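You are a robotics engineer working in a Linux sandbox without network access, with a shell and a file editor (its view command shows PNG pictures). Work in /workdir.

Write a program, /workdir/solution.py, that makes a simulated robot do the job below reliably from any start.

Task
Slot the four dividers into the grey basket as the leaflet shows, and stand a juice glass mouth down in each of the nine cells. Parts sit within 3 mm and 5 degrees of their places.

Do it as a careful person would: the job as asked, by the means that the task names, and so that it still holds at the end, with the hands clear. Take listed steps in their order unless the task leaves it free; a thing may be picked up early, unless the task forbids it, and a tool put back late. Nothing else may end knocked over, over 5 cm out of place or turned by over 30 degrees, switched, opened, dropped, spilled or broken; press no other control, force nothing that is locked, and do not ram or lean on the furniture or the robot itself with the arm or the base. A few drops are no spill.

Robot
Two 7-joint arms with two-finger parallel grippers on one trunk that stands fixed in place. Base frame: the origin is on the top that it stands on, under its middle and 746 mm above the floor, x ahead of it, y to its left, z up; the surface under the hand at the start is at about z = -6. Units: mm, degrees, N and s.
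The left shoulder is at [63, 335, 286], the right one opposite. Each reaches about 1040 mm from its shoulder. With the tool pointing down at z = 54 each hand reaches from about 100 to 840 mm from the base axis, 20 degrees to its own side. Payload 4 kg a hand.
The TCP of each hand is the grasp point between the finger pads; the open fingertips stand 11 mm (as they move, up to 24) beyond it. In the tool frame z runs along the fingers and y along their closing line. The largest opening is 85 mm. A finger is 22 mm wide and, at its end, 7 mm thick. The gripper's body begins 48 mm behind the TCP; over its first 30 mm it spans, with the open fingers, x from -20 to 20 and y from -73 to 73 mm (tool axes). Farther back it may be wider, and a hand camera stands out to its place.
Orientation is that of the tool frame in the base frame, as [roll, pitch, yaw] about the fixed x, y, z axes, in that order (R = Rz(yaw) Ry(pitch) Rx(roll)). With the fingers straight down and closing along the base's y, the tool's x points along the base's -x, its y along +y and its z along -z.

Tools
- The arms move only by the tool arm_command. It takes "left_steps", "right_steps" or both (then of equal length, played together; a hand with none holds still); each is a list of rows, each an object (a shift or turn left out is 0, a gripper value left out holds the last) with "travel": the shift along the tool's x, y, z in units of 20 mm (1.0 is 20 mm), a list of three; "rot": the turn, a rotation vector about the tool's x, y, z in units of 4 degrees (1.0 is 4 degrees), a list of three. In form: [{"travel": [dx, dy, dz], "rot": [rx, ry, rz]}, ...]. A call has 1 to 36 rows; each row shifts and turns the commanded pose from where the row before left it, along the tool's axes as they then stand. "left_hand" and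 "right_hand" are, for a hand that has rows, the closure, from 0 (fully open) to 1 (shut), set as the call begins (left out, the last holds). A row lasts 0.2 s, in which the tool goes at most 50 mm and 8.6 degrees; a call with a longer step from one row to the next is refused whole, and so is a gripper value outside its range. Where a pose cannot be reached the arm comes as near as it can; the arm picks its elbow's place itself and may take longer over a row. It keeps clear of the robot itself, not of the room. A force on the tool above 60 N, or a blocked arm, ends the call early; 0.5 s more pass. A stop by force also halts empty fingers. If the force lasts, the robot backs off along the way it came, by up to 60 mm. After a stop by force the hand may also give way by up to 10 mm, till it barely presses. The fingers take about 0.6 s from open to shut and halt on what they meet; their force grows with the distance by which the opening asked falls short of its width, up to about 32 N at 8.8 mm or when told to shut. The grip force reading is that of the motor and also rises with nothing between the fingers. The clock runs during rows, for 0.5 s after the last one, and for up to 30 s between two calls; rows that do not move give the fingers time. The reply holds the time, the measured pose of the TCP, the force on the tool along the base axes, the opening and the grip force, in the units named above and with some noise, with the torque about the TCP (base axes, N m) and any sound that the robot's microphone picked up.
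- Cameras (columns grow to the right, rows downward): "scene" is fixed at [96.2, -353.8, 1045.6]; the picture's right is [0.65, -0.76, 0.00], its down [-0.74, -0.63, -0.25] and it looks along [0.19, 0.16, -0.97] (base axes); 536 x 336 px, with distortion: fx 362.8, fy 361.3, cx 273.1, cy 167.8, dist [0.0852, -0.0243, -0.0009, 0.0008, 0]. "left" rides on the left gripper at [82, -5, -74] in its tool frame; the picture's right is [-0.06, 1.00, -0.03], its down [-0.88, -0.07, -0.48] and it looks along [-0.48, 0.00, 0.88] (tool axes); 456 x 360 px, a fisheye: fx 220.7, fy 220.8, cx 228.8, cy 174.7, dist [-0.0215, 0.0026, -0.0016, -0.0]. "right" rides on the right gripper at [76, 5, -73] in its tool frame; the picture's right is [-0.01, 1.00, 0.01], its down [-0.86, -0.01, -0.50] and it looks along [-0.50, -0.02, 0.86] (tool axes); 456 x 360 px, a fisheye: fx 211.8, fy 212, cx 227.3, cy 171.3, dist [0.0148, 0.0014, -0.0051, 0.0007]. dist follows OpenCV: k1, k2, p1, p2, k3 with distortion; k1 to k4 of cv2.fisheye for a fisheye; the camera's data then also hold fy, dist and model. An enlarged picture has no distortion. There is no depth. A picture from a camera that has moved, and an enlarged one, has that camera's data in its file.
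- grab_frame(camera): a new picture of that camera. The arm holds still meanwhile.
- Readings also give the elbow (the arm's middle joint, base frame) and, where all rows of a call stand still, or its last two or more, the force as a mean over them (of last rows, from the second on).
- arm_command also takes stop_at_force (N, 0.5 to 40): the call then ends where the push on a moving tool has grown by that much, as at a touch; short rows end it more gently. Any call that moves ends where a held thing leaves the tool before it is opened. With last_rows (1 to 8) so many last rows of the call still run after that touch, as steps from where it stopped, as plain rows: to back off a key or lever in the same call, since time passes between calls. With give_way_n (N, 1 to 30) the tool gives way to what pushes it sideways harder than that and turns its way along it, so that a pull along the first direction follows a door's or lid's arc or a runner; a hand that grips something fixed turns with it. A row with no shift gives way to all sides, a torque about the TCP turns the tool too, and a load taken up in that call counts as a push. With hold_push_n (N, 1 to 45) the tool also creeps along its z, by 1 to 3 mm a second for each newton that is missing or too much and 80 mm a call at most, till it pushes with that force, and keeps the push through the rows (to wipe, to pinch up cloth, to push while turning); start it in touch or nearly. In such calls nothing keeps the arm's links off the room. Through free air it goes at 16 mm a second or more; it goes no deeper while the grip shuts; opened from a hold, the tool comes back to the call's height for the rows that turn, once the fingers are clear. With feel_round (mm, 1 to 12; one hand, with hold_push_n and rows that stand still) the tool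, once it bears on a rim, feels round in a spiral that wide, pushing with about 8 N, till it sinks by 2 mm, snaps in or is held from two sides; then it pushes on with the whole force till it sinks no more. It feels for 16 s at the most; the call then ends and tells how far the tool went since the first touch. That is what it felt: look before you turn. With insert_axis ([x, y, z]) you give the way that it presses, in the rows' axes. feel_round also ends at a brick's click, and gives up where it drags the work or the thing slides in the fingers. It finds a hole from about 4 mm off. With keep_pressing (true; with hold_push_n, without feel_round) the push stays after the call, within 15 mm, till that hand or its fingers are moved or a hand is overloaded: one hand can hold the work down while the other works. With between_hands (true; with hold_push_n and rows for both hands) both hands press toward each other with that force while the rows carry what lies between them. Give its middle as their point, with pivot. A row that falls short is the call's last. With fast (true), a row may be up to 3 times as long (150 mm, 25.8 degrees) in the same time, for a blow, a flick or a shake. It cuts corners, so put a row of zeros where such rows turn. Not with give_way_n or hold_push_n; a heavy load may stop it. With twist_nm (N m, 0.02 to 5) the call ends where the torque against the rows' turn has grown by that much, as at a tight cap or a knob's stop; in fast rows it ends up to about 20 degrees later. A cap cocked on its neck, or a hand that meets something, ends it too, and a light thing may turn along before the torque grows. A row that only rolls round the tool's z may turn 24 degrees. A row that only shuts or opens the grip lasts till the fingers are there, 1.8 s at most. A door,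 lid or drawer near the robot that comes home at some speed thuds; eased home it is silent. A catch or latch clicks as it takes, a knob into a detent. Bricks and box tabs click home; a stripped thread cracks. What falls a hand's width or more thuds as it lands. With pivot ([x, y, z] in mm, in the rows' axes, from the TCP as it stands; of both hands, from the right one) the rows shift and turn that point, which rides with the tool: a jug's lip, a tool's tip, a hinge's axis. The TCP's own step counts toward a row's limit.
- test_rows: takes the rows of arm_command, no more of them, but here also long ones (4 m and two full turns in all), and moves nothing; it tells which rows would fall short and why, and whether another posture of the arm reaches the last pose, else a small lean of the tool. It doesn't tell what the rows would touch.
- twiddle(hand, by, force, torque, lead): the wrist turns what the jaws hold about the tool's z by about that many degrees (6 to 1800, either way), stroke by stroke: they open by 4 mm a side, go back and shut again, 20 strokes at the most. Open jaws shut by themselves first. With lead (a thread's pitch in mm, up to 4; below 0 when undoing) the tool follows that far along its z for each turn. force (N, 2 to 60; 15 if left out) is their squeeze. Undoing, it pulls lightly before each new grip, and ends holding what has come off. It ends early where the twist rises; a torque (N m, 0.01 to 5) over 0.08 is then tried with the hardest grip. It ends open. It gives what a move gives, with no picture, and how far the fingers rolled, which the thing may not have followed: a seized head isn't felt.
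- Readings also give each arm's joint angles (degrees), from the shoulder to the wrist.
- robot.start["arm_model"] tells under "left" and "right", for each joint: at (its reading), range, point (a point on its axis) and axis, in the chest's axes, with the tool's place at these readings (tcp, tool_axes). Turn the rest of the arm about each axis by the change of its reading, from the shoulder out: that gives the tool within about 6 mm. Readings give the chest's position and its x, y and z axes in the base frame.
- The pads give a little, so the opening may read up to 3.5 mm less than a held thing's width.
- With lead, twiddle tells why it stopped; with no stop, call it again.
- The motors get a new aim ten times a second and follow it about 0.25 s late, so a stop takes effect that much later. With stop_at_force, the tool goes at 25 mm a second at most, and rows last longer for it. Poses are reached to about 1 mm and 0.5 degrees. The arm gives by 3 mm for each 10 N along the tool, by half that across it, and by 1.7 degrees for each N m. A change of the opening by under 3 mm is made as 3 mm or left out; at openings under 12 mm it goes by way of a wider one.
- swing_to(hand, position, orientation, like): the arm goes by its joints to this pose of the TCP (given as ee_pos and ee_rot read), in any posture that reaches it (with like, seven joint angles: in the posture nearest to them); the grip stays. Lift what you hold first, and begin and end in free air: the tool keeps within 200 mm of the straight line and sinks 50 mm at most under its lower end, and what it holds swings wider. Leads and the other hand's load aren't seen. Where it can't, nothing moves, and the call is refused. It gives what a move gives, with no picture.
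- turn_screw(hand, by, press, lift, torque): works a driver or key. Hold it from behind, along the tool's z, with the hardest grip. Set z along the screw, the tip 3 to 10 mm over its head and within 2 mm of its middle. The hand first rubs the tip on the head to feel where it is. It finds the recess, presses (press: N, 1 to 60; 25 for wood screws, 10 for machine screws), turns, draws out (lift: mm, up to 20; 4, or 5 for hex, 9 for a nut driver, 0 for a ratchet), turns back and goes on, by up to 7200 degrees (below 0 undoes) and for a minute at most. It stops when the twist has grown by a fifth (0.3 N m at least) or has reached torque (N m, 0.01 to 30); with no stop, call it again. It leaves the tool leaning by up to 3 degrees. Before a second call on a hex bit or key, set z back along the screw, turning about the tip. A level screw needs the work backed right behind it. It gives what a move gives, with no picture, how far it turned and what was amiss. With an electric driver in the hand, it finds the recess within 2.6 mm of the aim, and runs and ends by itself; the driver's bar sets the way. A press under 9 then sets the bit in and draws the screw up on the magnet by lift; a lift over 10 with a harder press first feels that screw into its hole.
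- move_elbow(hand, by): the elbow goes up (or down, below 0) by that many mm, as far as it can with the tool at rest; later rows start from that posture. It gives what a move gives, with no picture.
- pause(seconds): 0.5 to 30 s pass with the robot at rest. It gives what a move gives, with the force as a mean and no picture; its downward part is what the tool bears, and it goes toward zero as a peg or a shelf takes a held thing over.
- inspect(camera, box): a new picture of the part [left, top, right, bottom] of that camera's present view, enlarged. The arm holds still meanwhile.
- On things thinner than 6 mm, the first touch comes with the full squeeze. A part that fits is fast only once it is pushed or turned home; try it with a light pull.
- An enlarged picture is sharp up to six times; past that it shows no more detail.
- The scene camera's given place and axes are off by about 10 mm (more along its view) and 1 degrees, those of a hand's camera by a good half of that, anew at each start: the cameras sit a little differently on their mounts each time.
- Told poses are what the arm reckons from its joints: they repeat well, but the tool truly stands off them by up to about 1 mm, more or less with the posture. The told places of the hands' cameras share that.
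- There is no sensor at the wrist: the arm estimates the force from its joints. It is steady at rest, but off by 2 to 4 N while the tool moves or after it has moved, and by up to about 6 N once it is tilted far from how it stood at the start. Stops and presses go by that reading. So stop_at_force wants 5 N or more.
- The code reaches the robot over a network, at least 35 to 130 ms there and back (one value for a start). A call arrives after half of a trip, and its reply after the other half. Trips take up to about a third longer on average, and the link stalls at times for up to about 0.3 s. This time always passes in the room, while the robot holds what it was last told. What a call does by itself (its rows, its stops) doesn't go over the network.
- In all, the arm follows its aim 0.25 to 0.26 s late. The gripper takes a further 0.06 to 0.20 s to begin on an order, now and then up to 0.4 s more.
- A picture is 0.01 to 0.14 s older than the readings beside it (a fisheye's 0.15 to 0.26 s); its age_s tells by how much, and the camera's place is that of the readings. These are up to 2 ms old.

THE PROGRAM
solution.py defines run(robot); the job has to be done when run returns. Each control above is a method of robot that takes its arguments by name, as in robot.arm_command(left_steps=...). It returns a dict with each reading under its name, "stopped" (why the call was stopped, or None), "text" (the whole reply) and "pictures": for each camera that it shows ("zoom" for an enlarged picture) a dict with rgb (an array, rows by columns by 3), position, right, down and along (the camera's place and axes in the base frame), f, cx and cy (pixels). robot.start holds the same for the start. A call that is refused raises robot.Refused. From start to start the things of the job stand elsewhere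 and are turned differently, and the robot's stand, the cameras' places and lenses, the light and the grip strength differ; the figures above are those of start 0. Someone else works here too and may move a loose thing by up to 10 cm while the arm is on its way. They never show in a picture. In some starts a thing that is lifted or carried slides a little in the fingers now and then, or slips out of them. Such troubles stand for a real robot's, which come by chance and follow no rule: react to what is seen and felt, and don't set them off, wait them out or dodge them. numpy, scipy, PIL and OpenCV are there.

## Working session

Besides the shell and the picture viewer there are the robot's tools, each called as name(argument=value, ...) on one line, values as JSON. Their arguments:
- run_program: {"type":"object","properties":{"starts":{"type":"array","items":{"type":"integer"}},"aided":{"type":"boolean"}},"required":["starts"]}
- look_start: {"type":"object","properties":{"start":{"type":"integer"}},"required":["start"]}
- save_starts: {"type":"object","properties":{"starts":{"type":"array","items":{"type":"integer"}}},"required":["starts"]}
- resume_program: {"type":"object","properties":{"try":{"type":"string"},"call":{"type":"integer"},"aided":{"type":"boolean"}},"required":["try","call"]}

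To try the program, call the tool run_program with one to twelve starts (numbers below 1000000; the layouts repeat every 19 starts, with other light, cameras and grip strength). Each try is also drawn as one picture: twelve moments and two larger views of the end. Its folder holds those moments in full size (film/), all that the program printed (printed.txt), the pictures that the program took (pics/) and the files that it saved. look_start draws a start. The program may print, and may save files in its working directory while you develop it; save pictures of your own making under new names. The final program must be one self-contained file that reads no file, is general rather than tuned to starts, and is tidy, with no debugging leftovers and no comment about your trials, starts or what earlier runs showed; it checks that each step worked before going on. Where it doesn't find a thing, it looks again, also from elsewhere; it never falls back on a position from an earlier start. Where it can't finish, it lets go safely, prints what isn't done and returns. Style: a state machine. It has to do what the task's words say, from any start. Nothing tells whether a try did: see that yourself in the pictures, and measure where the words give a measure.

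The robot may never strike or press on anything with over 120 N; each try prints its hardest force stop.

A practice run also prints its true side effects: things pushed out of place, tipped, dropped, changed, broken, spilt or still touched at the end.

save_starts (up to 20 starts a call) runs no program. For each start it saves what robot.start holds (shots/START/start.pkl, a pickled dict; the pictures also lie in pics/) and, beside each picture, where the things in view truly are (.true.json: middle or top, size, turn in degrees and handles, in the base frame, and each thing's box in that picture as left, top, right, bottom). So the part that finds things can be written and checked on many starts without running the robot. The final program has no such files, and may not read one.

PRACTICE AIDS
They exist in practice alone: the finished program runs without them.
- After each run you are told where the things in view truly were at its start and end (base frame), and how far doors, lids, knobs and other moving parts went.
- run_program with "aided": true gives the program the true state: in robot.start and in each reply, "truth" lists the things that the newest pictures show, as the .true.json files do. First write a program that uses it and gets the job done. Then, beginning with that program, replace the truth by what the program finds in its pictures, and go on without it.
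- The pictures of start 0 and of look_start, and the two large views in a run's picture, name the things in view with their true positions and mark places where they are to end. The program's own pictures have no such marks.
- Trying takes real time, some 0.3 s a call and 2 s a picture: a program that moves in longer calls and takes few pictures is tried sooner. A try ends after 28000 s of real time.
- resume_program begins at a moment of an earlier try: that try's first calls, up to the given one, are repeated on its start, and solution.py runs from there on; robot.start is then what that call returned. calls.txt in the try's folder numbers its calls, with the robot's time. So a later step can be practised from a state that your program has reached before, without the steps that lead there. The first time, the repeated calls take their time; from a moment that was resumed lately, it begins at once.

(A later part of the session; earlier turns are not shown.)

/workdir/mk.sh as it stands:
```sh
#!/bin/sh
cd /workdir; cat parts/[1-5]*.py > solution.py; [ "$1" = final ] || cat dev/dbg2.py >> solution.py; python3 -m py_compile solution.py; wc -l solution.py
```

```bash
cd /workdir && ./mk.sh final && sed -n 1,500p solution.py
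```

```text
1509 solution.py
"""Slot four dividers into the glass basket and stand a glass mouth down in each of its nine cells.

The hand cameras find each thing by fitting its outline to their pictures. `Job` is the state machine:

    SURVEY > CALIBRATE > CHOOSE > APPROACH > CONFIRM > GRASP > CARRY > ALIGN > INSERT > VERIFY > CHOOSE ...

CHOOSE also leads to SEARCH, to INSPECT and at last to RETIRE. A step that does not work leads to RECOVER.
A glass that has fallen over goes from CARRY to STAND, and is then taken afresh.

Lengths are in mm, angles in degrees, places in the robot's base frame.
"""
import functools
import heapq
import itertools
from abc import ABC, abstractmethod
from dataclasses import dataclass, replace
from enum import Enum, auto

import cv2
import numpy as np
from scipy import ndimage
from scipy.optimize import least_squares
from scipy.spatial.transform import Rotation

UP = np.array([0.0, 0.0, 1.0])


class Trouble(Exception):
    """A step did not work."""


def wrap(angle, period=360.0):
    return (angle + period / 2) % period - period / 2


def heading(yaw):
    return np.array([np.cos(np.radians(yaw)), np.sin(np.radians(yaw)), 0.0])


def length(vectors):
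    return np.linalg.norm(vectors, axis=-1)


def unit(vectors):
    return vectors / np.maximum(length(vectors), 1e-9)[..., None]


def turn(axis, angle):
    """Rotation matrices about one unit axis, for one angle or an array of angles."""
    cross = np.cross(np.eye(3), axis)
    angle = np.radians(np.asarray(angle, float))[..., None, None]
    return np.eye(3) + np.sin(angle) * cross + (1 - np.cos(angle)) * (cross @ cross)


@dataclass(frozen=True)
class Pose:
    """A frame: its origin, and its axes as columns."""
    p: np.ndarray
    R: np.ndarray

    def __matmul__(self, other):
        if isinstance(other, Pose):
            return Pose(self @ other.p, self.R @ other.R)
        return np.asarray(other, float) @ self.R.T + self.p

    def inverse(self):
        return Pose(-self.p @ self.R, self.R.T)

    def shifted(self, by):
        return Pose(self.p + by, self.R)

    def raised(self, by):
        return self.shifted(by * UP)

    def nudged(self, six):
        """This frame shifted along, and turned about, its own axes."""
        return self @ Pose(np.asarray(six[:3], float), Rotation.from_rotvec(six[3:], degrees=True).as_matrix())

    def angle_to(self, other):
        return np.degrees(Rotation.from_matrix(self.R.T @ other.R).magnitude())

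    @property
    def yaw(self):
        return np.degrees(np.arctan2(self.R[1, 0], self.R[0, 0]))


def level(place, yaw=0.0):
    return Pose(np.array(place, float), turn(UP, yaw))


def corners(pose, half, depth=0.0):
    """The corners of a square box that hangs from a frame."""
    return pose @ list(itertools.product((-half, half), (-half, half), (-depth, 0)))


def pointing_down(place, yaw, lean=0.0):
    """A tool pose with the camera on the side `yaw`; `lean` tips the wrist away from that side."""
    return Pose(np.array(place, float), Rotation.from_euler("xyz", [180, -lean, yaw], degrees=True).as_matrix())


# ---------------------------------------------------------------- kinematics

class Kinematics:
    """Forward and inverse kinematics of one arm, for many postures at once."""

    def __init__(self, start, side):
        model = start["arm_model"][side]
        chest = Pose(np.array(start["chest position"]), np.array(start["chest axes"]).T)
        self.zero = np.array(model["at"])
        self.limits = np.array(model["range"])
        self.points = chest @ model["point"]
        self.axes = unit(np.array(model["axis"]) @ chest.R.T)
        self.tool = chest @ Pose(np.array(model["tcp"]), np.array(model["tool_axes"]).T)
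        points, axes, tcp, tool_axes = (a[0] for a in self.forward(np.zeros((1, 7))))
        self.senses = np.sign(axes.sum(1))
        self.upright_tool = tool_axes
        self.shoulder = np.array([*points[0, :2], points[1, 2]])
        self.upper, self.fore, self.hand = np.diff([*points[[1, 3, 5], 2], tcp[2]])

    def forward(self, joints):
        """The joints' places and axes, the TCP and the tool's axes."""
        R = np.tile(np.eye(3), (len(joints), 1, 1))
        place = np.tile(self.points[0], (len(joints), 1))
        places, axes = [], []
        for k, link in enumerate(np.diff([*self.points, self.tool.p], axis=0)):
            places.append(place)
            axes.append(R @ self.axes[k])
            R = R @ turn(self.axes[k], joints[:, k] - self.zero[k])
            place = place + R @ link
        return np.stack(places, 1), np.stack(axes, 1), place, R @ self.tool.R

    def solve(self, joints, p, R, rounds=3):
        """The postures nearest to `joints` that reach the poses (p, R), and which of them do."""
        for left in range(rounds, -1, -1):
            places, axes, tcp, tool_axes = self.forward(joints)
            miss = np.hstack([(p - tcp) / self.hand, np.cross(tool_axes, R, axis=-2).sum(-1) / 2])
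            if not left:
                return joints, length(miss) < 0.01
            jacobian = np.concatenate([np.cross(axes, tcp[:, None] - places) / self.hand, axes], 2)
            normal = jacobian.transpose(0, 2, 1) @ jacobian + 1e-3 * np.eye(6)
            joints = joints + np.degrees(jacobian @ np.linalg.solve(normal, miss[..., None]))[..., 0]

    def postures(self, p, R, swivel, flipped):
        """Postures for the poses (p, R), and which of them reach.

        The elbow is swung by `swivel` from its highest place; `flipped` turns the shoulder the other way round.
        """
        reach = p - self.hand * R[:, :, 2] - self.shoulder
        span, along = length(reach)[:, None], unit(reach)
        ahead = np.minimum((self.upper ** 2 - self.fore ** 2 + span ** 2) / (2 * span), self.upper - 1)
        high = unit(UP - along * along[:, 2:])
        swivel = np.radians(swivel)[:, None]
        out = high * np.cos(swivel) + np.cross(along, high) * np.sin(swivel)
        elbow = ahead * along + np.sqrt(self.upper ** 2 - ahead ** 2) * out
        upper, fore = unit(elbow), unit(reach - elbow)
        hinge = unit(np.cross(upper, fore))
        bend = np.degrees(np.arccos(np.clip((upper * fore).sum(1), -1, 1)))
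        upper_axes = np.stack([np.cross(hinge, upper), hinge, upper], 2)
        wrist_axes = np.stack([np.cross(hinge, fore), hinge, fore], 1) @ R @ self.upright_tool.T
        joints = np.column_stack([*self.zyz(upper_axes), bend, *self.zyz(wrist_axes)]) * self.senses
        joints[flipped, :3] = joints[flipped, :3] * [1, -1, 1] + [180, 0, 180]
        joints, reached = self.solve(joints, p, R)
        return wrap(joints), reached

    @staticmethod
    def zyz(R):
        """The angles about z, y and z again that make up each rotation."""
        return np.degrees([np.arctan2(R[:, 1, 2], R[:, 0, 2]), np.arccos(np.clip(R[:, 2, 2], -1, 1)),
                           np.arctan2(R[:, 2, 1], -R[:, 2, 0])])

    def slack(self, joints):
        """How far each joint is from the nearer end of its range."""
        return np.minimum(joints - self.limits[:, 0], self.limits[:, 1] - joints)


# ---------------------------------------------------------------- moving the arms

SIDE_ROOM = 545          # the arms keep within this of the middle of the work, sideways
LOW_ROOM = (335, 595)    # beyond this x they keep below this z, for the shelves
CLUTTER_TOP = 100        # nothing on the bench but the leaflet is higher
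ARM_GAP = 30             # between the two arms
POST_RADIUS = 55         # of the mast and the shoulders' columns
SWIVELS = np.arange(-105, 106, 15)
LINK_RADII = (52, 52, 56, 72, 52, 46, 46, 56)   # of balls along the upper arm and the forearm
BODY_BALLS = np.array([  # that cover the hand and its camera: x, y, z, radius in the tool frame
    [0, 0, -255, 48], [0, 0, -205, 48], [0, 0, -155, 48], [0, 0, -105, 44], [50, 0, -160, 40], [80, 0, -80, 30]])
FINGER_BALLS = np.array([[0, 45, -60, 27], [0, -45, -60, 27], [0, 0, 5, 20]])
CAMERA_PLACE = np.array([80.0, 0.0, -74.0])
FINGER_WIDTH = 22
WIDE_OPEN = 85
NO_LOAD = np.zeros((0, 4))


def fingertip(opening):
    """How far the fingertips stand beyond the TCP."""
    return 24 - 13 * (max(opening, 0) / WIDE_OPEN) ** 2.3


def hand_shape(opening):
    """The body's balls, and points on the outside of the fingers and their knuckles as balls of no size."""
    fingers = [[x, side * (opening / 2 + out), fingertip(opening) - back, 0] for side in (-1, 1)
               for x in (-FINGER_WIDTH / 2, 0, FINGER_WIDTH / 2)
               for out, back in ((0, 0), (7, 0), (9, 15), (11, 30), (25, 42), (40, 60))]
    return np.vstack([BODY_BALLS, fingers])


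class Room:
    """The space that the arms allow themselves at a bench between walls and under shelves."""

    def __init__(self):
        self.middle = None

    def clearance(self, centres, radii):
        """Per set of balls, the least gap to the walls, the shelves and the leaflet that leans behind the basket."""
        x, y, z = np.moveaxis(centres, -1, 0)
        left, right, foot = 415, -415, 480
        if self.middle is not None:
            left, right = max(left, self.middle[1] + SIDE_ROOM), min(right, self.middle[1] - SIDE_ROOM)
            foot = max(foot, self.middle[0] + 140)
        before, below = LOW_ROOM[0] - 0.12 * abs(y) - x, LOW_ROOM[1] - z
        shelf = np.where((before > 0) & (below > 0), np.hypot(before, below), np.maximum(before, below))
        stand = np.maximum(0.81 * (foot - x) + 0.59 * z, z - 275)
        if self.middle is not None:
            stand = np.maximum(stand, abs(y - self.middle[1]) - 300)
        stand = np.where((z < CLUTTER_TOP) & (radii < 30), np.inf, stand)   # the fingers go wherever parts stand
        return (np.minimum.reduce([left - y, y - right, shelf, stand, 770 - x, x + 260]) - radii).min(-1)


class Arm:
    """One arm: its readings, the pose that it was told to take, and safe ways of moving it."""

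    def __init__(self, robot, side, room):
        self.robot, self.side, self.room = robot, side, room
        self.outward = 1 if side == "left" else -1
        self.kinematics = Kinematics(robot.start, side)
        self.other = None
        self.parked = False
        self.load = NO_LOAD                  # balls that cover what the hand holds
        self.refused = []                    # postures to which the robot found no way
        self.sore_spots = np.zeros((0, 3))   # places where the arm met the room
        self.read(robot.start)
        self.aim = self.pose

    def read(self, reply):
        def own(name):
            return np.array(reply[f"{self.side}_{name}"], float)

        self.pose = Pose(own("ee_pos"), Rotation.from_euler("xyz", own("ee_rot"), degrees=True).as_matrix())
        self.joints, self.width = own("joint angles"), float(own("grip_width"))

    # Judging postures.

    def balls(self, joints, load=NO_LOAD):
        """Balls that cover the arm in each posture: centres, radii, and the TCP."""
        places, _, tcp, tool_axes = self.kinematics.forward(joints)
        shoulder, elbow, wrist = places[:, 1], places[:, 3], places[:, 5]
        links = [shoulder + (elbow - shoulder) * t for t in (0.4, 0.6, 0.8, 1.0)]
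        links += [elbow + (wrist - elbow) * t for t in (0.25, 0.5, 0.75, 1.0)]
        hand = np.vstack([BODY_BALLS, FINGER_BALLS, load])
        centres = np.concatenate([np.stack(links, 1), tcp[:, None] + hand[:, :3] @ tool_axes.transpose(0, 2, 1)], 1)
        return centres, np.array([*LINK_RADII, *hand[:, 3]]), tcp

    def clearances(self, joints, load=NO_LOAD):
        """Per posture: the gaps to the room and to the robot's stand, the lowest point, and the TCP."""
        centres, radii, tcp = self.balls(joints, load)
        undersides = centres[..., 2] - radii
        room = np.minimum(self.room.clearance(centres, radii), undersides[:, :len(LINK_RADII)].min(1) - CLUTTER_TOP)
        for spot in self.sore_spots:
            room = np.minimum(room, (length(centres - spot) - radii).min(1))
        gaps = [length(centres[..., :2]) - POST_RADIUS]
        for arm in (self, self.other):
            offset = centres - arm.kinematics.shoulder
            gaps.append(np.hypot(length(offset[..., :2]), np.maximum(offset[..., 2], 0)) - POST_RADIUS)
        return room, (np.minimum.reduce(gaps) - radii).min(1), undersides.min(1), tcp

    def elbow_room(self, joints, other_joints, load=NO_LOAD):
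        """Per posture: the gap to the other arm in any of its postures."""
        centres, radii, _ = self.balls(joints, load)
        others, other_radii, _ = self.other.balls(np.atleast_2d(other_joints), self.other.load)
        return np.min([(length(centres[:, :, None] - other) - other_radii).min(2) - radii for other in others], (0, 2))

    def strain(self, joints):
        """How awkward each posture is; infinite where it is not allowed."""
        room, itself, _, _ = self.clearances(joints)
        slack = self.kinematics.slack(joints)
        cost = (np.maximum(40 - room, 0) + np.maximum(25 - itself, 0) + 1.5 * np.maximum(18 - slack, 0).sum(1)
                + np.maximum(25 - abs(joints[:, 5]), 0) + np.maximum(45 - joints[:, 3], 0))
        return np.where((room > 0) & (itself > 0) & (slack.min(1) > 3), cost, np.inf)

    def options(self, poses, height=None):
        """Postures from which each pose is reached by sinking straight down from `height`.

        Gives the strains [pose, choice] and the postures [pose, choice, joint] at that height.
        """
        swivels, flips = (a.ravel() for a in np.broadcast_arrays(SWIVELS, [[[False], [True]]] * len(poses)))
        p = np.repeat([pose.p for pose in poses], 2 * len(SWIVELS), 0)
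        R = np.repeat([pose.R for pose in poses], 2 * len(SWIVELS), 0)
        rise = 0 * p if height is None else (height - p[:, 2:]) * UP
        top, reached = self.kinematics.postures(p + rise, R, swivels, flips)
        costs = np.where(reached, self.strain(top), np.inf)
        kept = np.isfinite(costs)
        lower = top[kept]
        for share in () if height is None else (0.5, 0.0):
            lower, reached = self.kinematics.solve(lower, (p + share * rise)[kept], R[kept])
            costs[kept] = np.maximum(costs[kept], np.where(reached, self.strain(lower), np.inf))
        return (costs + 0.05 * abs(swivels)).reshape(len(poses), -1), top.reshape(len(poses), -1, 7)

    @staticmethod
    def effort(a, b):
        """The cost of going between two postures, on the scale of `strain`."""
        return 0.1 * abs(a - b).max(-1) + 0.02 * abs(a - b).sum(-1)

    # Long moves, by the joints.

    def free_ways(self, starts, ends):
        """Which straight ways in joint space are no tighter than their ends, or else free."""
        starts, ends = np.broadcast_arrays(np.atleast_2d(starts), np.atleast_2d(ends))
        if len(starts) > 100:
            return np.hstack([self.free_ways(starts[k:k + 100], ends[k:k + 100]) for k in range(0, len(starts), 100)])
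        share = np.linspace(0, 1, 21)[None, :, None]
        joints = starts[:, None] * (1 - share) + ends[:, None] * share
        joints = joints.reshape(-1, 7)
        measures = self.elbow_room(joints, self.other.joints, self.load), *self.clearances(joints, self.load)
        *gaps, tcp = (a.reshape(len(starts), 21, *a.shape[1:]) for a in measures)
        free = np.ones(len(starts), bool)
        for gap, wanted in zip(gaps, (ARM_GAP, 10, 20, CLUTTER_TOP + 10)):
            free &= gap.min(1) >= np.minimum(wanted, gap[:, [0, -1]].min(1) - 2)
        for posture in self.refused:
            free &= abs(joints - posture)[:, :6].max(1).reshape(-1, 21)[:, 1:].min(1) > 8
        chord = unit(tcp[:, -1:] - tcp[:, :1])
        bow = length(np.cross(tcp - tcp[:, :1], chord)).max(1)
        return free & (bow < 170) & (tcp[..., 2].min(1) > tcp[:, [0, -1], 2].min(1) - 40)

    def stopovers(self):
        """Easy postures all over the bench, high enough to carry things."""
        poses = [pointing_down([x, self.outward * y, z], yaw, lean)
                 for x, z in ((200, 290), (280, 215), (420, 205)) for y in (-240, -100, 40, 180, 320, 420, 520)
                 for yaw in range(0, 360, 45) for lean in (0, 25)]
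        costs, postures = self.options(poses)
        return postures[costs < 35]

    def route(self, goal):
        """The postures to pass on the way to `goal`, or None: a best-first search over the stopovers."""
        if self.free_ways(self.joints, goal)[0]:
            return []
        stops = self.stopovers()
        home, ahead = self.free_ways(stops, goal), self.effort(stops, goal)
        unseen = np.arange(len(stops))
        frontier = [(0.0, 0.0, [])]
        for _ in range(200 if home.any() else 0):
            if not frontier or not len(unseen):
                break
            _, spent, path = heapq.heappop(frontier)
            here = stops[path[-1]] if path else self.joints
            steps = self.effort(stops, here) + 2
            near = unseen[np.argsort(steps[unseen] + 0.5 * ahead[unseen])[:80 if path else 500]]
            near = near[self.free_ways(here, stops[near])]
            if home[near].any():
                return self.shortened([*stops[path], stops[min(near[home[near]], key=(steps + ahead).item)]], goal)
            unseen = np.setdiff1d(unseen, near)
            for k in near:
                heapq.heappush(frontier, (0.3 * (spent + steps[k]) + ahead[k], spent + steps[k], [*path, k]))
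        return None

    def shortened(self, stops, goal):
        """The stops without those that can be passed by."""
        kept, left = [self.joints], [*stops, goal]
        while left:
            farthest = max(np.flatnonzero(self.free_ways(kept[-1], np.array(left))), default=0)
            kept, left = [*kept, left[farthest]], left[farthest + 1:]
        return kept[1:-1]

    def swing(self, joints, pose=None, halvings=2):
        """Go straight to a posture, in shorter parts if need be; False if the robot refuses."""
        if pose is None:
            _, _, tcp, tool_axes = self.kinematics.forward(joints[None])
            pose = Pose(tcp[0], tool_axes[0])
        before = self.joints
        try:
            reply = self.robot.swing_to(hand=self.side, position=pose.p.tolist(), like=joints.tolist(),
                                        orientation=Rotation.from_matrix(pose.R).as_euler("xyz", degrees=True).tolist())
        except self.robot.Refused:
            if halvings:
                return self.swing((before + joints) / 2, None, halvings - 1) and self.swing(joints, pose, halvings - 1)
            self.refused.append(joints)
            return False
        self.read(reply)
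        self.aim = pose
        if reply["stopped"]:
            self.aim = self.pose
            self.note_bump(reply["stopped"], joints - before)
            raise Trouble(reply["stopped"])
        return True

    def follow_route(self, joints, pose=None):
        """Go to a posture, by another route if the robot refuses one; False if none is left."""
        self.refused = []
        for _ in range(4):
            stops = self.route(joints)
            if stops is None:
                break
            if all(self.swing(stop) for stop in stops) and self.swing(joints, pose):
                return True
        return False

    def note_bump(self, why, way):
        """Remember where a link met the room, so that later postures keep off that spot."""
        if "something outside" in why:
            centres, radii, _ = self.balls(np.array([self.joints, self.joints + way / max(abs(way).max(), 1)]))
            balls = [3] if "upper arm" in why else [5, 7]
            spots = centres[0, balls] + unit(centres[1, balls] - centres[0, balls]) * radii[balls, None]
            self.sore_spots = np.vstack([self.sore_spots, spots])

    def travel(self, joints, pose):
        """Go to a pose in a given posture; False if there is no way."""
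        lowered, _ = self.kinematics.solve(joints[None], pose.p[None] - 140 * UP, pose.R[None])
        self.other.park(joints, *lowered)
        if self.elbow_room(np.array([joints, *lowered]), self.other.joints).min() < ARM_GAP:
            return False
        self.parked = False
        return self.follow_route(joints, pose)

    def reach(self, poses, height=None, extra=0.0):
        """Go to the easiest of the poses, or to `height` over it, and give its index."""
        costs, postures = self.options(poses, height)
        costs = costs + np.reshape(extra, (-1, 1)) + self.effort(postures, self.joints)
        for _ in range(8):
            which = np.unravel_index(costs.argmin(), costs.shape)
            if np.isinf(costs[which]):
                break
            pose = poses[which[0]]
            if self.travel(postures[which], pose if height is None else pose.raised(height - pose.p[2])):
                return which[0]
            costs[abs(postures - postures[which]).max(-1) < 25] = np.inf
        raise Trouble(f"the {self.side} arm finds no safe way to {np.round(poses[0].p)}")

    # Short moves, along straight lines.

    def rows(self, poses, step):
        """Rows that lead through the poses. Shifts count in tenths of a mm, and what is left over is carried on."""
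        rows, here, place = [], self.aim, self.aim.p
        for pose in poses:
            spin = Rotation.from_matrix(here.R.T @ pose.R).as_rotvec(degrees=True)
            count = int(max(1, np.ceil(length(pose.p - here.p) / step), np.ceil(length(spin) / 6)))
            for k in range(count):
                axes = here.R @ Rotation.from_rotvec(spin * k / count, degrees=True).as_matrix()
                shift = np.round((here.p + (pose.p - here.p) * (k + 1) / count - place) @ axes, 1)
                rows.append({"travel": (shift / 20).tolist(), "rot": (spin / count / 4).tolist()})
                place = place + axes @ shift
            here = pose
        return rows

    def can_glide(self, *poses):
        return "fall short" not in self.robot.test_rows(**{f"{self.side}_steps": self.rows(poses, 40)})["text"]

    def glide(self, *poses, step=25, rest=0, touch=None, opening=None):
        """Move through the poses. With `touch` (N) the move may end at a contact, and then gives True."""
        rows = self.rows(poses, step) + [{}] * rest
        settings = {} if touch is None else {"stop_at_force": touch}
        if opening is not None:
            settings[f"{self.side}_hand"] = float(np.clip(1 - opening / WIDE_OPEN, 0, 1))
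        origin, before = self.aim, self.joints
        for first in range(0, len(rows), 36):
            reply = self.robot.arm_command(**{f"{self.side}_steps": rows[first:first + 36]}, **settings)
            self.read(reply)
            if reply["stopped"] and "as much as was asked" in reply["stopped"]:
                way = unit(poses[-1].p - origin.p)
                self.aim = Pose(origin.p + way * ((self.pose.p - origin.p) @ way), poses[-1].R)
                return True
            if reply["stopped"] or "out of reach" in reply["text"]:
                self.aim = self.pose
                self.note_bump(reply["stopped"] or "", self.joints - before)
                raise Trouble(reply["stopped"] or "a pose is out of reach")
        self.aim = poses[-1]
        return False

    def grip(self, opening):
        self.glide(self.aim, rest=1, opening=opening)

    def rise(self, lowest=CLUTTER_TOP + 25, step=25):
        """Lift the hand straight up till it and its load clear the things on the bench."""
        missing = lowest - self.clearances(self.joints[None], self.load)[2][0]
        if missing > 3:
            self.glide(self.aim.raised(missing), step=step)

    def park(self, *other_goals):
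        """Get out of the way of the other arm as it stands and in its goal postures, on the arm's own side."""
        busy = [self.other.joints, *other_goals]
        if self.parked and self.elbow_room(self.joints[None], busy)[0] > 2 * ARM_GAP:
            return
        self.rise()
        postures = self.stopovers()
        places, _, tcp, _ = self.kinematics.forward(postures)
        aside = self.outward * np.array([tcp[:, 1], places[:, 5, 1]])
        wanted = 330 + max(0, 0 if self.room.middle is None else self.outward * self.room.middle[1])
        costs = self.strain(postures) + self.effort(postures, self.joints) + 0.15 * tcp[:, 0]
        costs += 0.4 * np.maximum(wanted - aside, 0).sum(0) + 2 * np.maximum(100 - self.elbow_room(postures, busy), 0)
        self.parked = any(self.follow_route(goal) for goal in postures[np.argsort(costs)[:24:3]])

# ---------------------------------------------------------------- pictures
```

```bash
cd /workdir && sed -n 500,1055p solution.py
```

```text
# ---------------------------------------------------------------- pictures

FIELD_OF_VIEW = 60       # half angle within which a fisheye's picture is usable
PROFILE_STEP = 0.25      # dots between the samples across an outline
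FINEST = 0.4             # mm: the shapes of the kit are known no better
SEAT_PLAY = np.array([10, 10, 10, 1, 1, 1])   # of a camera on its bracket: shifts and turns


class Camera:
    """A hand camera, with what was learnt of its seat on the hand and of its colour casts."""

    def __init__(self, arm):
        self.arm = arm
        self.seat = np.zeros(6)
        self.casts = {}

    def look(self, *details):
        """The whole view, and an enlarged one for each set of places in `details` that it shows."""
        robot, side = self.arm.robot, self.arm.side
        self.arm.glide(self.arm.aim)
        views = [View(self, robot.grab_frame(camera=side)["pictures"][side])]
        for places in details:
            pixels = np.clip(views[0].project(places), 0, views[0].open.shape[::-1])
            if np.ptp(pixels, axis=0).min() > 20:
                box = [int(edge) for edge in (*pixels.min(0), *pixels.max(0))]
                views.append(View(self, robot.inspect(camera=side, box=box)["pictures"]["zoom"]))
        return views

    def move_over(self, place, twists, leans):
        """Take the camera to a place, with the hand twisted outward and leant by any of the given angles."""
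        tools = [pointing_down(place, 180 + self.arm.outward * twist, lean) for twist in twists for lean in leans]
        self.arm.reach([tool.shifted(-tool.R @ CAMERA_PLACE) for tool in tools],
                       extra=[abs(lean - leans[0]) for _ in twists for lean in leans])


class View:
    """One picture of a hand camera, as layers: its shade, and warm against cold colour as warmth and tint."""

    def __init__(self, camera, picture):
        axes = np.transpose([picture["right"], picture["down"], picture["along"]])
        self.camera, self.tool = camera, camera.arm.pose
        self.told = Pose(np.array(picture["position"], float), Rotation.from_matrix(axes).as_matrix())
        self.focal = np.array([picture["f"], picture.get("fy", picture["f"])])
        self.centre = np.array([picture["cx"], picture["cy"]]) - 0.25
        self.fisheye = picture.get("model") == "fisheye"
        self.lens = [*picture["dist"][3::-1], 1.0] if self.fisheye else None
        colours = cv2.GaussianBlur(np.float32(picture["rgb"]), (0, 0), 0.6) + 12
        self.open = self.unhidden(camera.arm, colours.shape[1::-1])
        self.shade = colours.mean(2)
        warm, cold = colours @ np.float32([2 / 3, 1 / 3, 0]), colours[..., 2]
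        if self.fisheye not in camera.casts:
            camera.casts[self.fisheye] = np.median((warm / cold)[self.open])
        cold = cold * camera.casts[self.fisheye]
        self.warmth, self.tint = np.log(warm / cold), warm - cold

    def grain(self):
        """Per pixel, the cosine and sine of twice the direction across edges, damped where there is only noise."""
        dy, dx = np.gradient([self.shade, self.tint], axis=(1, 2))
        xx, yy, xy = (cv2.GaussianBlur(a.sum(0), (0, 0), 0.9) for a in (dx * dx, dy * dy, dx * dy))
        return np.array([xx - yy, 2 * xy]) / (xx + yy + 2 * np.percentile((xx + yy)[self.open], 30) + 0.1)

    @property
    def pose(self):
        return self.told.nudged(self.camera.seat)

    def project(self, points, pose=None):
        local = (pose or self.pose).inverse() @ points
        angle = np.minimum(np.arctan2(length(local[..., :2]), local[..., 2]), 1.3)
        radius = angle * np.polyval(self.lens, angle ** 2) if self.fisheye else np.tan(angle)
        return self.centre + self.focal * unit(local[..., :2]) * radius[..., None]

    def unhidden(self, arm, size):
        """The pixels that show neither this hand nor the other arm."""
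        flat = (np.indices(size).T - self.centre) / self.focal
        radius = length(flat)[..., None]
        angle = radius / np.polyval(self.lens, np.minimum(radius, 1.2) ** 2) if self.fisheye else np.arctan(radius)
        rays = np.concatenate([unit(flat) * np.sin(angle), np.cos(angle)], 2)
        hidden = np.degrees(angle[..., 0]) > FIELD_OF_VIEW
        eye = self.tool.inverse() @ self.pose
        tool_rays = rays @ eye.R.T
        for x in (-13, -4, 5, 15):
            _, y, z = np.moveaxis(eye.p + tool_rays * (x - eye.p[0]) / np.minimum(tool_rays[..., :1], -1e-3), 2, 0)
            beside, behind = abs(y) - arm.width / 2, fingertip(arm.width) + 3 - z
            inner = -2.5 - arm.width / WIDE_OPEN * np.maximum(behind - 45, 0)
            outer = 12 + 2.5 * np.maximum(behind - 26, 0)
            hidden |= (behind > 0) & (beside > inner) & (beside < outer) | (z < -49)
        centres, radii, _ = arm.other.balls(arm.other.joints[None])
        for centre, radius in zip(self.pose.inverse() @ centres[0], radii + 10):
            hidden |= rays @ centre > np.sqrt(max(centre @ centre - radius ** 2, 0))
        return ~hidden

    def sample(self, layer, pixels):
        """A layer's values at the pixels; zero outside the picture."""
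        return ndimage.map_coordinates(np.float32(layer), [pixels[..., 1], pixels[..., 0]], order=1)

    def contrast(self, layer, pixels):
        """The slope of a layer along profiles, as a share of the brightness about there."""
        brightness = ndimage.maximum_filter1d(self.sample(self.shade, pixels), int(12 / PROFILE_STEP))
        return slope(self.sample(layer, pixels)) / (brightness + 10)

    def crossing(self, pixels, ways):
        """From 1 where an edge runs across the given ways at the pixels, to -1 where one runs along them."""
        x, y = np.moveaxis(unit(ways), -1, 0)
        cosine, sine = (self.sample(layer, pixels) for layer in self.grain)
        return cosine * (x * x - y * y) + sine * 2 * x * y

    def shows(self, pixels):
        return self.sample(self.open, pixels) > 0.99


# ---------------------------------------------------------------- the kit

def saturate(strength, half):
    strength = np.maximum(strength, 0)
    return strength / (strength + half)


def slope(profiles):
    return np.gradient(ndimage.gaussian_filter1d(profiles, 0.5 / PROFILE_STEP), PROFILE_STEP, axis=1)


def hold(kind, lean, depth, back=0.0):
    """The tool's pose in a thing's frame, with the fingers reaching `depth` down, `back` from its middle."""
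    tips = pointing_down([lean * depth / 90 - back, 0, FINGER_WIDTH / 2 * np.sin(np.radians(lean)) - depth], 0, lean)
    return tips.shifted(-fingertip(kind.width) * tips.R[:, 2])


class Kind(ABC):
    """The shape and looks of a kind of thing. Its frame lies in the middle of its top, with z up."""
    name: str
    half: float       # of its length
    height: float
    faint: float      # the weakest edge that counts

    @abstractmethod
    def details(self, pose):
        """The sets of places that are worth enlarging, that on the camera's side first."""

    @abstractmethod
    def outline(self, eye):
        """Points of the outline as seen from `eye`, the directions along it, and those out of the thing."""

    @abstractmethod
    def likeness(self, trace, pixels):
        """How much each sample of profiles that run outward looks like the outline."""

    @abstractmethod
    def gap(self, points):
        """How far points in the thing's frame are beside or above it."""

    def edges(self, view, pixels):
        """How strong an edge of this kind is at each sample of profiles that run outward."""
        return np.hypot(view.contrast(view.shade, pixels), view.contrast(view.tint, pixels))


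class Part(Kind):
    """A kind of thing that goes into the basket."""
    width: float          # between the fingers
    widths: tuple         # the least and the most that the grip may read when it holds one
    opening: float        # of the fingers as they go round it
    holds: list           # the ways to grip it, each with its awkwardness
    turns: tuple          # about z, that leave it alike
    balls: np.ndarray     # that cover it
    snags: tuple          # the heights over its seat at which it may catch
    loose_span: tuple     # the shifts and turns within which it is looked for on the tray ...
    seated_span: tuple    # ... and in its slot
    leeway: tuple         # how far it may sit off its place, along x, y and z


class Basket(Kind):
    name = "basket"
    faint = 0.02

    def __init__(self, scale):
        self.scale, self.half, self.height, self.wall = scale, 100 * scale, 54 * scale, 5 * scale

    def details(self, pose):
        return [corners(pose, self.half + 10)]

    def outline(self, eye):
        outward = np.repeat([heading(yaw) for yaw in (0, 90, 180, 270)], 30, 0)
        along = np.cross(UP, outward)
        points = self.half * (outward + along * np.tile(np.linspace(-0.92, 0.92, 30), 4)[:, None])
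        from_outside = ((eye - points) * outward).sum(1, keepdims=True) > -self.wall
        return points - self.wall * outward * from_outside, along, outward

    def likeness(self, trace, pixels):
        """The rim shows as two edges, a wall's thickness apart, with none beyond them. The far one is its outline."""
        view = trace.view
        wall = unit(pixels[:, -1:] - pixels[:, :1]) * (self.wall * trace.px_per_mm)[:, None, None]
        from_outside = (abs(trace.points).max(1) < self.half - 1)[:, None, None]
        pixels = pixels + from_outside * wall
        inner, outer, beyond = (view.contrast(view.shade, pixels + k * wall) for k in (-1, 0, 1))
        outer = abs(outer) + np.maximum(view.contrast(view.tint, pixels), 0)
        return 0.6 * saturate(inner, 0.03) + 0.4 * (saturate(outer, 0.03) - saturate(abs(beyond), 0.03))

    def gap(self, points):
        return np.maximum(abs(points[..., :2]).max(-1) - self.half, points[..., 2])


class Divider(Part):
    """A plate along x. Its colour sets in at the first of `warmths` and is certain at the second."""
    faint = 0.025
    widths = (1.6, 7)
    opening = 22
    turns = (0, 180)
    loose_span = (10, 6, 4, 0, 0, 3)
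    seated_span = (1.5, 6, 5, 0, 0, 3)
    leeway = (np.inf, 2.8, 4.5)

    def __init__(self, name, scale, warmths, notched_below):
        self.name, self.warmths = name, warmths
        self.half, self.width, self.height = 94 * scale, 2.8 * scale, 48 * scale
        self.chamfer = 0 if notched_below else 2 * scale
        self.snags = (self.height, self.height / 2) if notched_below else (self.height,)
        self.balls = scale * np.array([[x, 0, -24, 26] for x in (-75, -25, 25, 75)])
        self.holds = [(abs(lean - 12) / 2, hold(self, lean, 24)) for lean in (0, 12, 24, 33, 42)]
        self.holds += [(19 + lean / 2, hold(self, lean, 24, 63 * scale)) for lean in (24, 33, 42)]

    def details(self, pose):
        return [corners(pose @ level([x, 0, 0]), 22, self.height) for x in (self.half - 8, 8 - self.half)]

    def colour(self, warmth):
        return np.clip((warmth - self.warmths[0]) / (self.warmths[1] - self.warmths[0]), 0, 1)

    def outline(self, eye):
        halves, axes, pieces = np.array([self.half, self.width / 2, self.height / 2]), np.eye(3), []
        for along, count in enumerate((24, 8, 6)):
            across = np.delete(axes, along, 0)
            for signs in itertools.product((-1, 1), repeat=2):
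                faces = across * np.array(signs)[:, None]
                middle = faces.sum(0) * (halves - self.chamfer * UP * (along == 1)) - UP * halves
                if np.prod(faces @ (eye - middle)) < 0:
                    spread = np.linspace(-1, 1, count + 2)[1:-1, None] * axes[along] * (halves - 0.5)
                    pieces.append(np.broadcast_arrays(middle + spread, axes[along], faces.sum(0)))
        return np.concatenate(pieces, 1)

    def edges(self, view, pixels):
        colour = self.colour(view.sample(view.warmth, pixels))
        ends = ndimage.morphological_gradient(colour, (1, int(4 / PROFILE_STEP) + 1))
        return -np.sign(self.warmths[1]) * view.contrast(view.tint, pixels) * ends

    def likeness(self, trace, pixels):
        return saturate(self.edges(trace.view, pixels), 0.06)

    def gap(self, points):
        return np.maximum((abs(points[..., :2]) - [self.half, self.width / 2]).max(-1), points[..., 2])


class Glass(Part):
    """A tapered glass that stands on its mouth."""
    name = "juice glass"
    faint = 0.01
    turns = tuple(np.arange(0, 360, 22.5))
    snags = ()
    loose_span = (7, 7, 5, 0, 0, 0)
    seated_span = (6, 6, 3, 0, 0, 0)
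    leeway = (1.9, 1.9, np.inf)

    def __init__(self, scale):
        self.top, self.half, self.height = 21 * scale, 26 * scale, 79 * scale
        self.taper = (self.half - self.top) / self.height
        self.width = 45 * scale
        self.opening, self.widths = self.width + 13, (self.width - 7, self.width + 5)
        self.balls = scale * np.array([[0, 0, -20, 27], [0, 0, -55, 27]])
        self.holds = [(0.6 * lean, hold(self, lean, 32 * scale - 7)) for lean in (0, 12, 24, 34)]

    def details(self, pose):
        return [corners(pose, self.half + 10, self.height)]

    def outline(self, eye):
        toward = np.arctan2(eye[1], eye[0])
        facing = np.arccos(np.clip((self.top - self.taper * eye[2]) / max(length(eye[:2]), 1e-6), -1, 1))
        around = np.linspace(-np.pi, np.pi, 40, endpoint=False) + np.pi / 40
        near = abs(around) < facing
        base, mouth = around[near != (eye[2] > 0)], around[near == (eye[2] > -self.height)]
        flank = np.linspace(0, self.height, int(min(30 * length(eye[:2]) / length(eye), 14) * np.sin(facing)) + 2)[1:-1]
        around = toward + np.concatenate([base, mouth, np.repeat([-facing, facing], len(flank))])
        depths = np.concatenate([np.zeros(len(base)), np.full(len(mouth), self.height), flank, flank])[:, None]
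        outward = np.column_stack([np.cos(around), np.sin(around), 0 * around])
        ends = np.select([depths == 0, depths == self.height], [1, -1]) * UP
        along = np.where(ends.any(1, keepdims=True), np.cross(UP, outward), UP - self.taper * outward)
        return outward * (self.top + self.taper * depths) - UP * depths, along, outward + ends

    def likeness(self, trace, pixels):
        """Glass is faint, so what counts is that an edge runs the right way."""
        edges = self.edges(trace.view, pixels)
        crest = edges / (ndimage.maximum_filter1d(edges, int(5 / PROFILE_STEP)) + 1e-6)
        return crest * trace.view.crossing(pixels, pixels[:, -1:] - pixels[:, :1])

    def gap(self, points):
        return np.maximum(length(points[..., :2]) - self.top + self.taper * points[..., 2], points[..., 2])


class FallenGlass(Glass):
    """A glass that lies on its side, with its frame's x pointing down. Only holds that slant can stand it up."""
    turns = (0,)
    loose_span = (5, 7, 7, 6, 5, 0)

    def __init__(self, scale):
        super().__init__(scale)
        tools = [pointing_down([0, 0, -24 * scale], 180 * (lean < 0), lean)
                 for lean in (58, 66, 90, 112, -50, -90, -112)]
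        self.holds = [(0, tool.shifted((9 - fingertip(self.width)) * tool.R[:, 2])) for tool in tools]

    def lying(self, middle, yaw):
        """Its frame when its base points toward `yaw`."""
        return level(middle, yaw).nudged([self.height / 2, 0, 0, 0, 90, 0])


# ---------------------------------------------------------------- matching outlines

class Trace:
    """The part of a thing's outline that one view shows, with profiles across it.

    Offsets from the outline count in dots: pixels, or in a close view as many as make up `FINEST` mm.
    """

    def __init__(self, kind, pose, view):
        self.kind, self.view, eye = kind, view, view.pose
        points, along, outward = kind.outline(pose.inverse() @ eye.p)
        pixels, ahead, beyond = view.project(pose @ np.array([points, points + along, points + outward]), eye)
        normals = unit(ahead - pixels) @ [[0, -1], [1, 0]]
        growth = ((beyond - pixels) * normals).sum(1)
        shown = view.shows(pixels)
        self.share = shown.mean()
        self.dot = max(1.0, FINEST * view.focal[0] / length(pose.p - eye.p))
        self.points, self.pixels, self.px_per_mm = points[shown], pixels[shown], abs(growth[shown])
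        self.normals = (normals * np.sign(growth)[:, None])[shown]

    def profiles(self, reach):
        offsets = self.dot * np.arange(-reach, reach + PROFILE_STEP / 2, PROFILE_STEP)
        return self.pixels[:, None] + self.normals[:, None] * offsets[:, None]

    def offsets(self, places, eye=None):
        """How far outward the outline's points show when they are at these places."""
        return ((self.view.project(places, eye) - self.pixels) * self.normals).sum(-1) / self.dot

    def nearest_edges(self, reach):
        """Per point, the offset of the strongest edge within reach; NaN where there is none."""
        strength = self.kind.edges(self.view, self.profiles(reach + 1))[:, 4:-4]
        best = np.clip(strength.argmax(1), 1, strength.shape[1] - 2)
        before, peak, after = (strength[np.arange(len(best)), best + k] for k in (-1, 0, 1))
        fine = best + (after - before) / np.maximum(4 * peak - 2 * before - 2 * after, 1e-9)
        found = (peak > self.kind.faint) & (peak >= np.maximum(before, after))
        return np.where(found, fine * PROFILE_STEP - reach, np.nan)


@dataclass(frozen=True)
class Thing:
    """A thing as it was seen: how well its outline fits (0 to 1), and how many outlines' worth was in view."""
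    kind: Kind
    pose: Pose
    fit: float = 0.0
    shown: float = 0.0

    def gap(self, points):
        return self.kind.gap(self.pose.inverse() @ points)


def scan(kind, pose, views, span, near=None):
    """The best of a grid of poses within `span` (shifts and turns in the thing's frame) of `pose`.

    The pictures are read along profiles through the outline at `near`, if that is given.
    """
    traces = [trace for trace in (Trace(kind, near or pose, view) for view in views) if len(trace.points)]
    if not traces:
        return Thing(kind, pose)
    moves = np.diag(span)[np.flatnonzero(span)]
    moved = [pose, *(pose.nudged(move / 10) for move in moves)]
    offsets = np.hstack([trace.offsets(np.array([m @ trace.points for m in moved])) for trace in traces])
    effects = 10 * (offsets[1:] - offsets[0])
    reach = np.ceil((abs(offsets[0]) + abs(effects).sum(0)).max()) + 2
    likeness = np.vstack([kind.likeness(trace, trace.profiles(reach)) for trace in traces])
    counts = np.ceil(abs(effects).max(1) / 0.8)
    coarseness = max(1, (np.prod(2 * counts + 1) / 1e5) ** (1 / len(moves)))
    counts = np.ceil(counts / coarseness)
    likeness = ndimage.maximum_filter1d(likeness, 2 * int((0.8 * coarseness - 0.5) / PROFILE_STEP) + 1)
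    grid = np.stack(np.meshgrid(*(np.arange(-n, n + 1) / n for n in counts)), -1).reshape(-1, len(moves))
    scores = -0.005 * (grid ** 2).sum(1)
    for batch in np.array_split(np.arange(len(grid)), len(grid) // 1000 + 1):
        columns = np.rint((offsets[0] + grid[batch] @ effects + reach) / PROFILE_STEP).astype(int)
        scores[batch] += likeness[np.arange(len(likeness)), columns].mean(1)
    return Thing(kind, pose.nudged(grid[scores.argmax()] @ moves), scores.max(), sum(trace.share for trace in traces))


def match(kind, pose, views, span):
    """Fit a thing's outline to the views, within about `span` of `pose`."""
    span = np.array(span, float)
    moves = np.diag(span / 4)[np.flatnonzero(span)]
    pose = scan(kind, pose, views, span, near=scan(kind, pose, views, span).pose).pose
    pose = scan(kind, pose, views, span / 4).pose
    traces = [trace for trace in (Trace(kind, pose, view) for view in views) if len(trace.points)]
    if not traces:
        return Thing(kind, pose)
    edges = np.concatenate([trace.nearest_edges(2) for trace in traces])
    eyes = [trace.view.pose for trace in traces]

    def misses(x):
        moved = pose.nudged(x @ moves)
        offsets = np.concatenate([trace.offsets(moved @ trace.points, eye) for trace, eye in zip(traces, eyes)])
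        return np.concatenate([x / 4, (offsets - edges)[np.isfinite(edges)]])

    best = least_squares(misses, np.zeros(len(moves)), bounds=(-1, 1), loss="cauchy", f_scale=0.5, xtol=1e-3, ftol=1e-4)
    fit = (abs(best.fun[len(moves):]) < 1).sum() / len(edges)
    return Thing(kind, pose.nudged(best.x @ moves), fit, sum(trace.share for trace in traces))


# ---------------------------------------------------------------- searching the bench

WORK_DEPTH = 540         # the basket stands wholly before this x, where the hands work under the shelves


def bench_grid(step, z):
    x, y = np.meshgrid(np.arange(60, 660, step), np.arange(-750, 750, step), indexing="ij")
    return np.stack([x, y, np.full(x.shape, z)], -1)


def chart(views, grids, layer):
    """The mean of a picture layer over the views that show each place of the grids."""
    total, shown = 0, 0
    for view in views:
        pixels = view.project(np.array(grids))
        total += view.sample(layer(view) * view.open, pixels).sum(0)
        shown += view.sample(view.open, pixels).sum(0)
    return total / np.maximum(shown, len(grids))


def footprints(kind, values, grid, yaws, border):
    """Poses, best first, at which the values are high within a thing's footprint and low in a border round it."""
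    step = grid[1, 0, 0] - grid[0, 0, 0]
    count = int((1.42 * kind.half + border[1]) / step)
    patch = np.moveaxis(np.mgrid[-count:count + 1, -count:count + 1, -1:0], 0, -1)[:, :, 0] * step
    scores = []
    for yaw in yaws:
        gap = kind.gap(patch @ turn(UP, yaw))
        inside, around = gap < step / 2, (gap > border[0]) & (gap < border[1])
        weights = np.float32(inside / inside.sum() - around / around.sum())
        scores.append(cv2.filter2D(np.float32(values), -1, weights, borderType=cv2.BORDER_CONSTANT))
    scores = np.array(scores)
    peaks = np.argwhere((scores > 0.15) & (scores == ndimage.maximum_filter(scores, 9, mode="wrap")))
    return [level(grid[i, j], yaws[k]) for k, i, j in peaks[np.argsort(-scores[tuple(peaks.T)])]]


def latticework(view):
    """How much each pixel looks like a part of something grey and dark that is full of small holes."""
    darkest, lightest = ndimage.minimum_filter(view.shade, 5), ndimage.maximum_filter(view.shade, 5)
    dark, busy = 1 - darkest / np.percentile(view.shade[view.open], 60), 0.92 - darkest / lightest
    return np.clip(3 * dark, 0, 1) * np.clip(8 * busy, 0, 1) * (abs(ndimage.uniform_filter(view.warmth, 7)) < 0.3)


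def spot_basket(views, kind, z):
    """The basket is the one large square of latticework. Its frame's x points away from the robot."""
    grid = bench_grid(5, z)
    lattice = chart(views, [grid], latticework) * (grid[..., 0] < WORK_DEPTH)
    found = footprints(kind, lattice, grid, range(-45, 45, 3), (5, 25))
    if not found:
        raise Trouble("the basket is not in view")
    return found[0]


def relocate(kind, pose, views, height_span):
    """The basket wherever it stands, with its frame turned as little as may be from `pose`."""
    rough = spot_basket(views, kind, pose.p[2])
    return match(kind, level(rough.p, pose.yaw + wrap(rough.yaw - pose.yaw, 90)), views, (16, 16, height_span, 0, 0, 7))


def calibrate(shots, guess):
    """Find the cameras' seats from their shots of the basket, each a whole and an enlarged view; gives the basket."""
    cameras = list(dict.fromkeys(views[0].camera for views in shots))
    kind = Basket(1.0)
    x = np.concatenate([guess.p, [guess.yaw, kind.half], *(camera.seat for camera in cameras)])
    starts = [relocate(kind, guess, views[:1], 36).pose for views in shots]
    for tolerance in (4.0, 1.5, 1.0):
        traces = [Trace(kind, match(kind, match(kind, start, views[-1:], [6, 6, 10, 0, 0, 2]).pose, views[-1:],
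                                    [1, 1, 2, 1.5, 1.5, 0.5]).pose, views[-1]) for start, views in zip(starts, shots)]
        edges = np.concatenate([trace.nearest_edges(2) for trace in traces])

        def misses(x):
            seats = dict(zip(cameras, x[5:].reshape(-1, 6)))
            offsets = [trace.offsets(level(x[:3], x[3]) @ (trace.points * x[4] / trace.kind.half),
                                     trace.view.told.nudged(seats[trace.view.camera])) for trace in traces]
            return np.concatenate([(np.concatenate(offsets) - edges)[np.isfinite(edges)],
                                   *(seat / SEAT_PLAY for seat in seats.values())])

        best = least_squares(misses, x, loss="cauchy", f_scale=tolerance, x_scale="jac")
        x = best.x
        for camera, seat in zip(cameras, x[5:].reshape(-1, 6)):
            camera.seat = seat
        kind, starts = Basket(x[4] / 100), [level(x[:3], x[3])] * len(shots)
    return Thing(kind, starts[0], (abs(best.fun[:5 - len(x)]) < 2).sum() / len(edges), len(shots))


def spot_trays(views, z):
    """The middles of the two largest patches of warm colour."""
    grid = bench_grid(10, z)
    beige = chart(views, [grid], lambda view: np.clip(12 * view.warmth - 0.4, 0, 1))
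    beige = ndimage.gaussian_filter(beige, 9, mode="constant")
    peaks = np.argwhere((beige > 0.1) & (beige == ndimage.maximum_filter(beige, 25)))
    return [grid[i, j] for i, j in peaks[np.argsort(-beige[tuple(peaks.T)])][:2]]


def find_dividers(views, kind, z):
    """Upright dividers, with their tops at height z, show their colour all the way up in every view."""
    grid = bench_grid(2.5, z)
    colour = chart(views, [grid - depth * kind.height * UP for depth in (0.1, 0.35, 0.65, 0.85)],
                   lambda view: ndimage.maximum_filter(kind.colour(view.warmth), 3))
    found = []
    for pose in footprints(kind, colour ** 3, grid, range(0, 180, 2), (7, 15))[:60]:
        if all(thing.gap(pose.p) > 12 for thing in found):
            found.append(match(kind, pose, views, [25, 5, 0, 0, 0, 3]))
    return [thing for thing in found if thing.fit > 0.5 and thing.shown > 1.2]


def find_glasses(views, kind, z):
    """Glasses, with their bases at height z, show the same outline in every view."""
    grid = bench_grid(16, z).reshape(-1, 3)
    shown = np.transpose([view.shows(view.project(grid - kind.height / 2 * UP)) for view in views])
    candidates = [scan(kind, level(place), list(itertools.compress(views, seen)), [9, 9, 0, 0, 0, 0])
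                  for place, seen in zip(grid, shown) if seen.sum() > 1]
    found = []
    for thing in sorted(candidates, key=lambda thing: -thing.fit):
        if thing.fit > 0.15 and thing.shown > 1 and all(other.gap(thing.pose.p) > kind.half for other in found):
            closer = scan(kind, thing.pose, views, [4, 4, 3, 0, 0, 0])
            fitted = match(kind, closer.pose, views, [2, 2, 0, 0, 0, 0])
            if closer.fit * fitted.fit > 0.22 and fitted.shown > 1:
                found.append(replace(fitted, fit=closer.fit * fitted.fit))
    return found


def flanks(view, grid, along, radius):
    """How well edges run along both sides of a rod through each place of the grid."""
    aside = radius * unit(np.cross(along, grid - view.pose.p))
    pixels, ahead = (view.project(np.array([grid + aside, grid - aside]) + k * along) for k in (0, 1))
    return -(view.crossing(pixels, ahead - pixels) * view.shows(pixels)).mean(0)


def find_fallen_glasses(shots, kind, middle):
    """Glasses that lie round `middle`, with their axes at its height, show two short flanks in every whole view."""
    whole, enlarged = [shot[0] for shot in shots], [view for shot in shots for view in shot[1:]]
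    patch, yaws = np.moveaxis(np.mgrid[-240:240:5, -200:200:1.5, :1], 0, -1)[:, :, 0], range(0, 180, 3)
    scores = np.array([sum(flanks(view, level(middle, yaw) @ patch, heading(yaw), (kind.top + kind.half) / 2)
                           for view in whole) for yaw in yaws])
    scores = ndimage.uniform_filter1d(scores, 15, axis=1) - ndimage.uniform_filter1d(scores, 29, axis=1) / 2
    peaks = np.argwhere(scores == ndimage.maximum_filter(scores, (5, 11, 21)))
    poses = [kind.lying(level(middle, yaws[k]) @ patch[i, j], yaws[k] + flip)
             for k, i, j in peaks[np.argsort(-scores[tuple(peaks.T)])][:60] for flip in (0, 180)]
    candidates = [scan(kind, pose, whole, [0, 7, 16, 7, 0, 0]) for pose in poses]
    found = []
    for thing in sorted(candidates, key=lambda thing: -thing.fit * thing.shown ** 0.5)[:12]:
        fitted = match(kind, thing.pose, enlarged, kind.loose_span)
        found.append(replace(fitted, fit=fitted.fit * scan(kind, fitted.pose, enlarged, [0.3, 0.3, 0.3, 0, 0, 0]).fit))
    return sorted((thing for thing in found if thing.fit > 0.36 and thing.shown > 1.3), key=lambda thing: -thing.fit)
```

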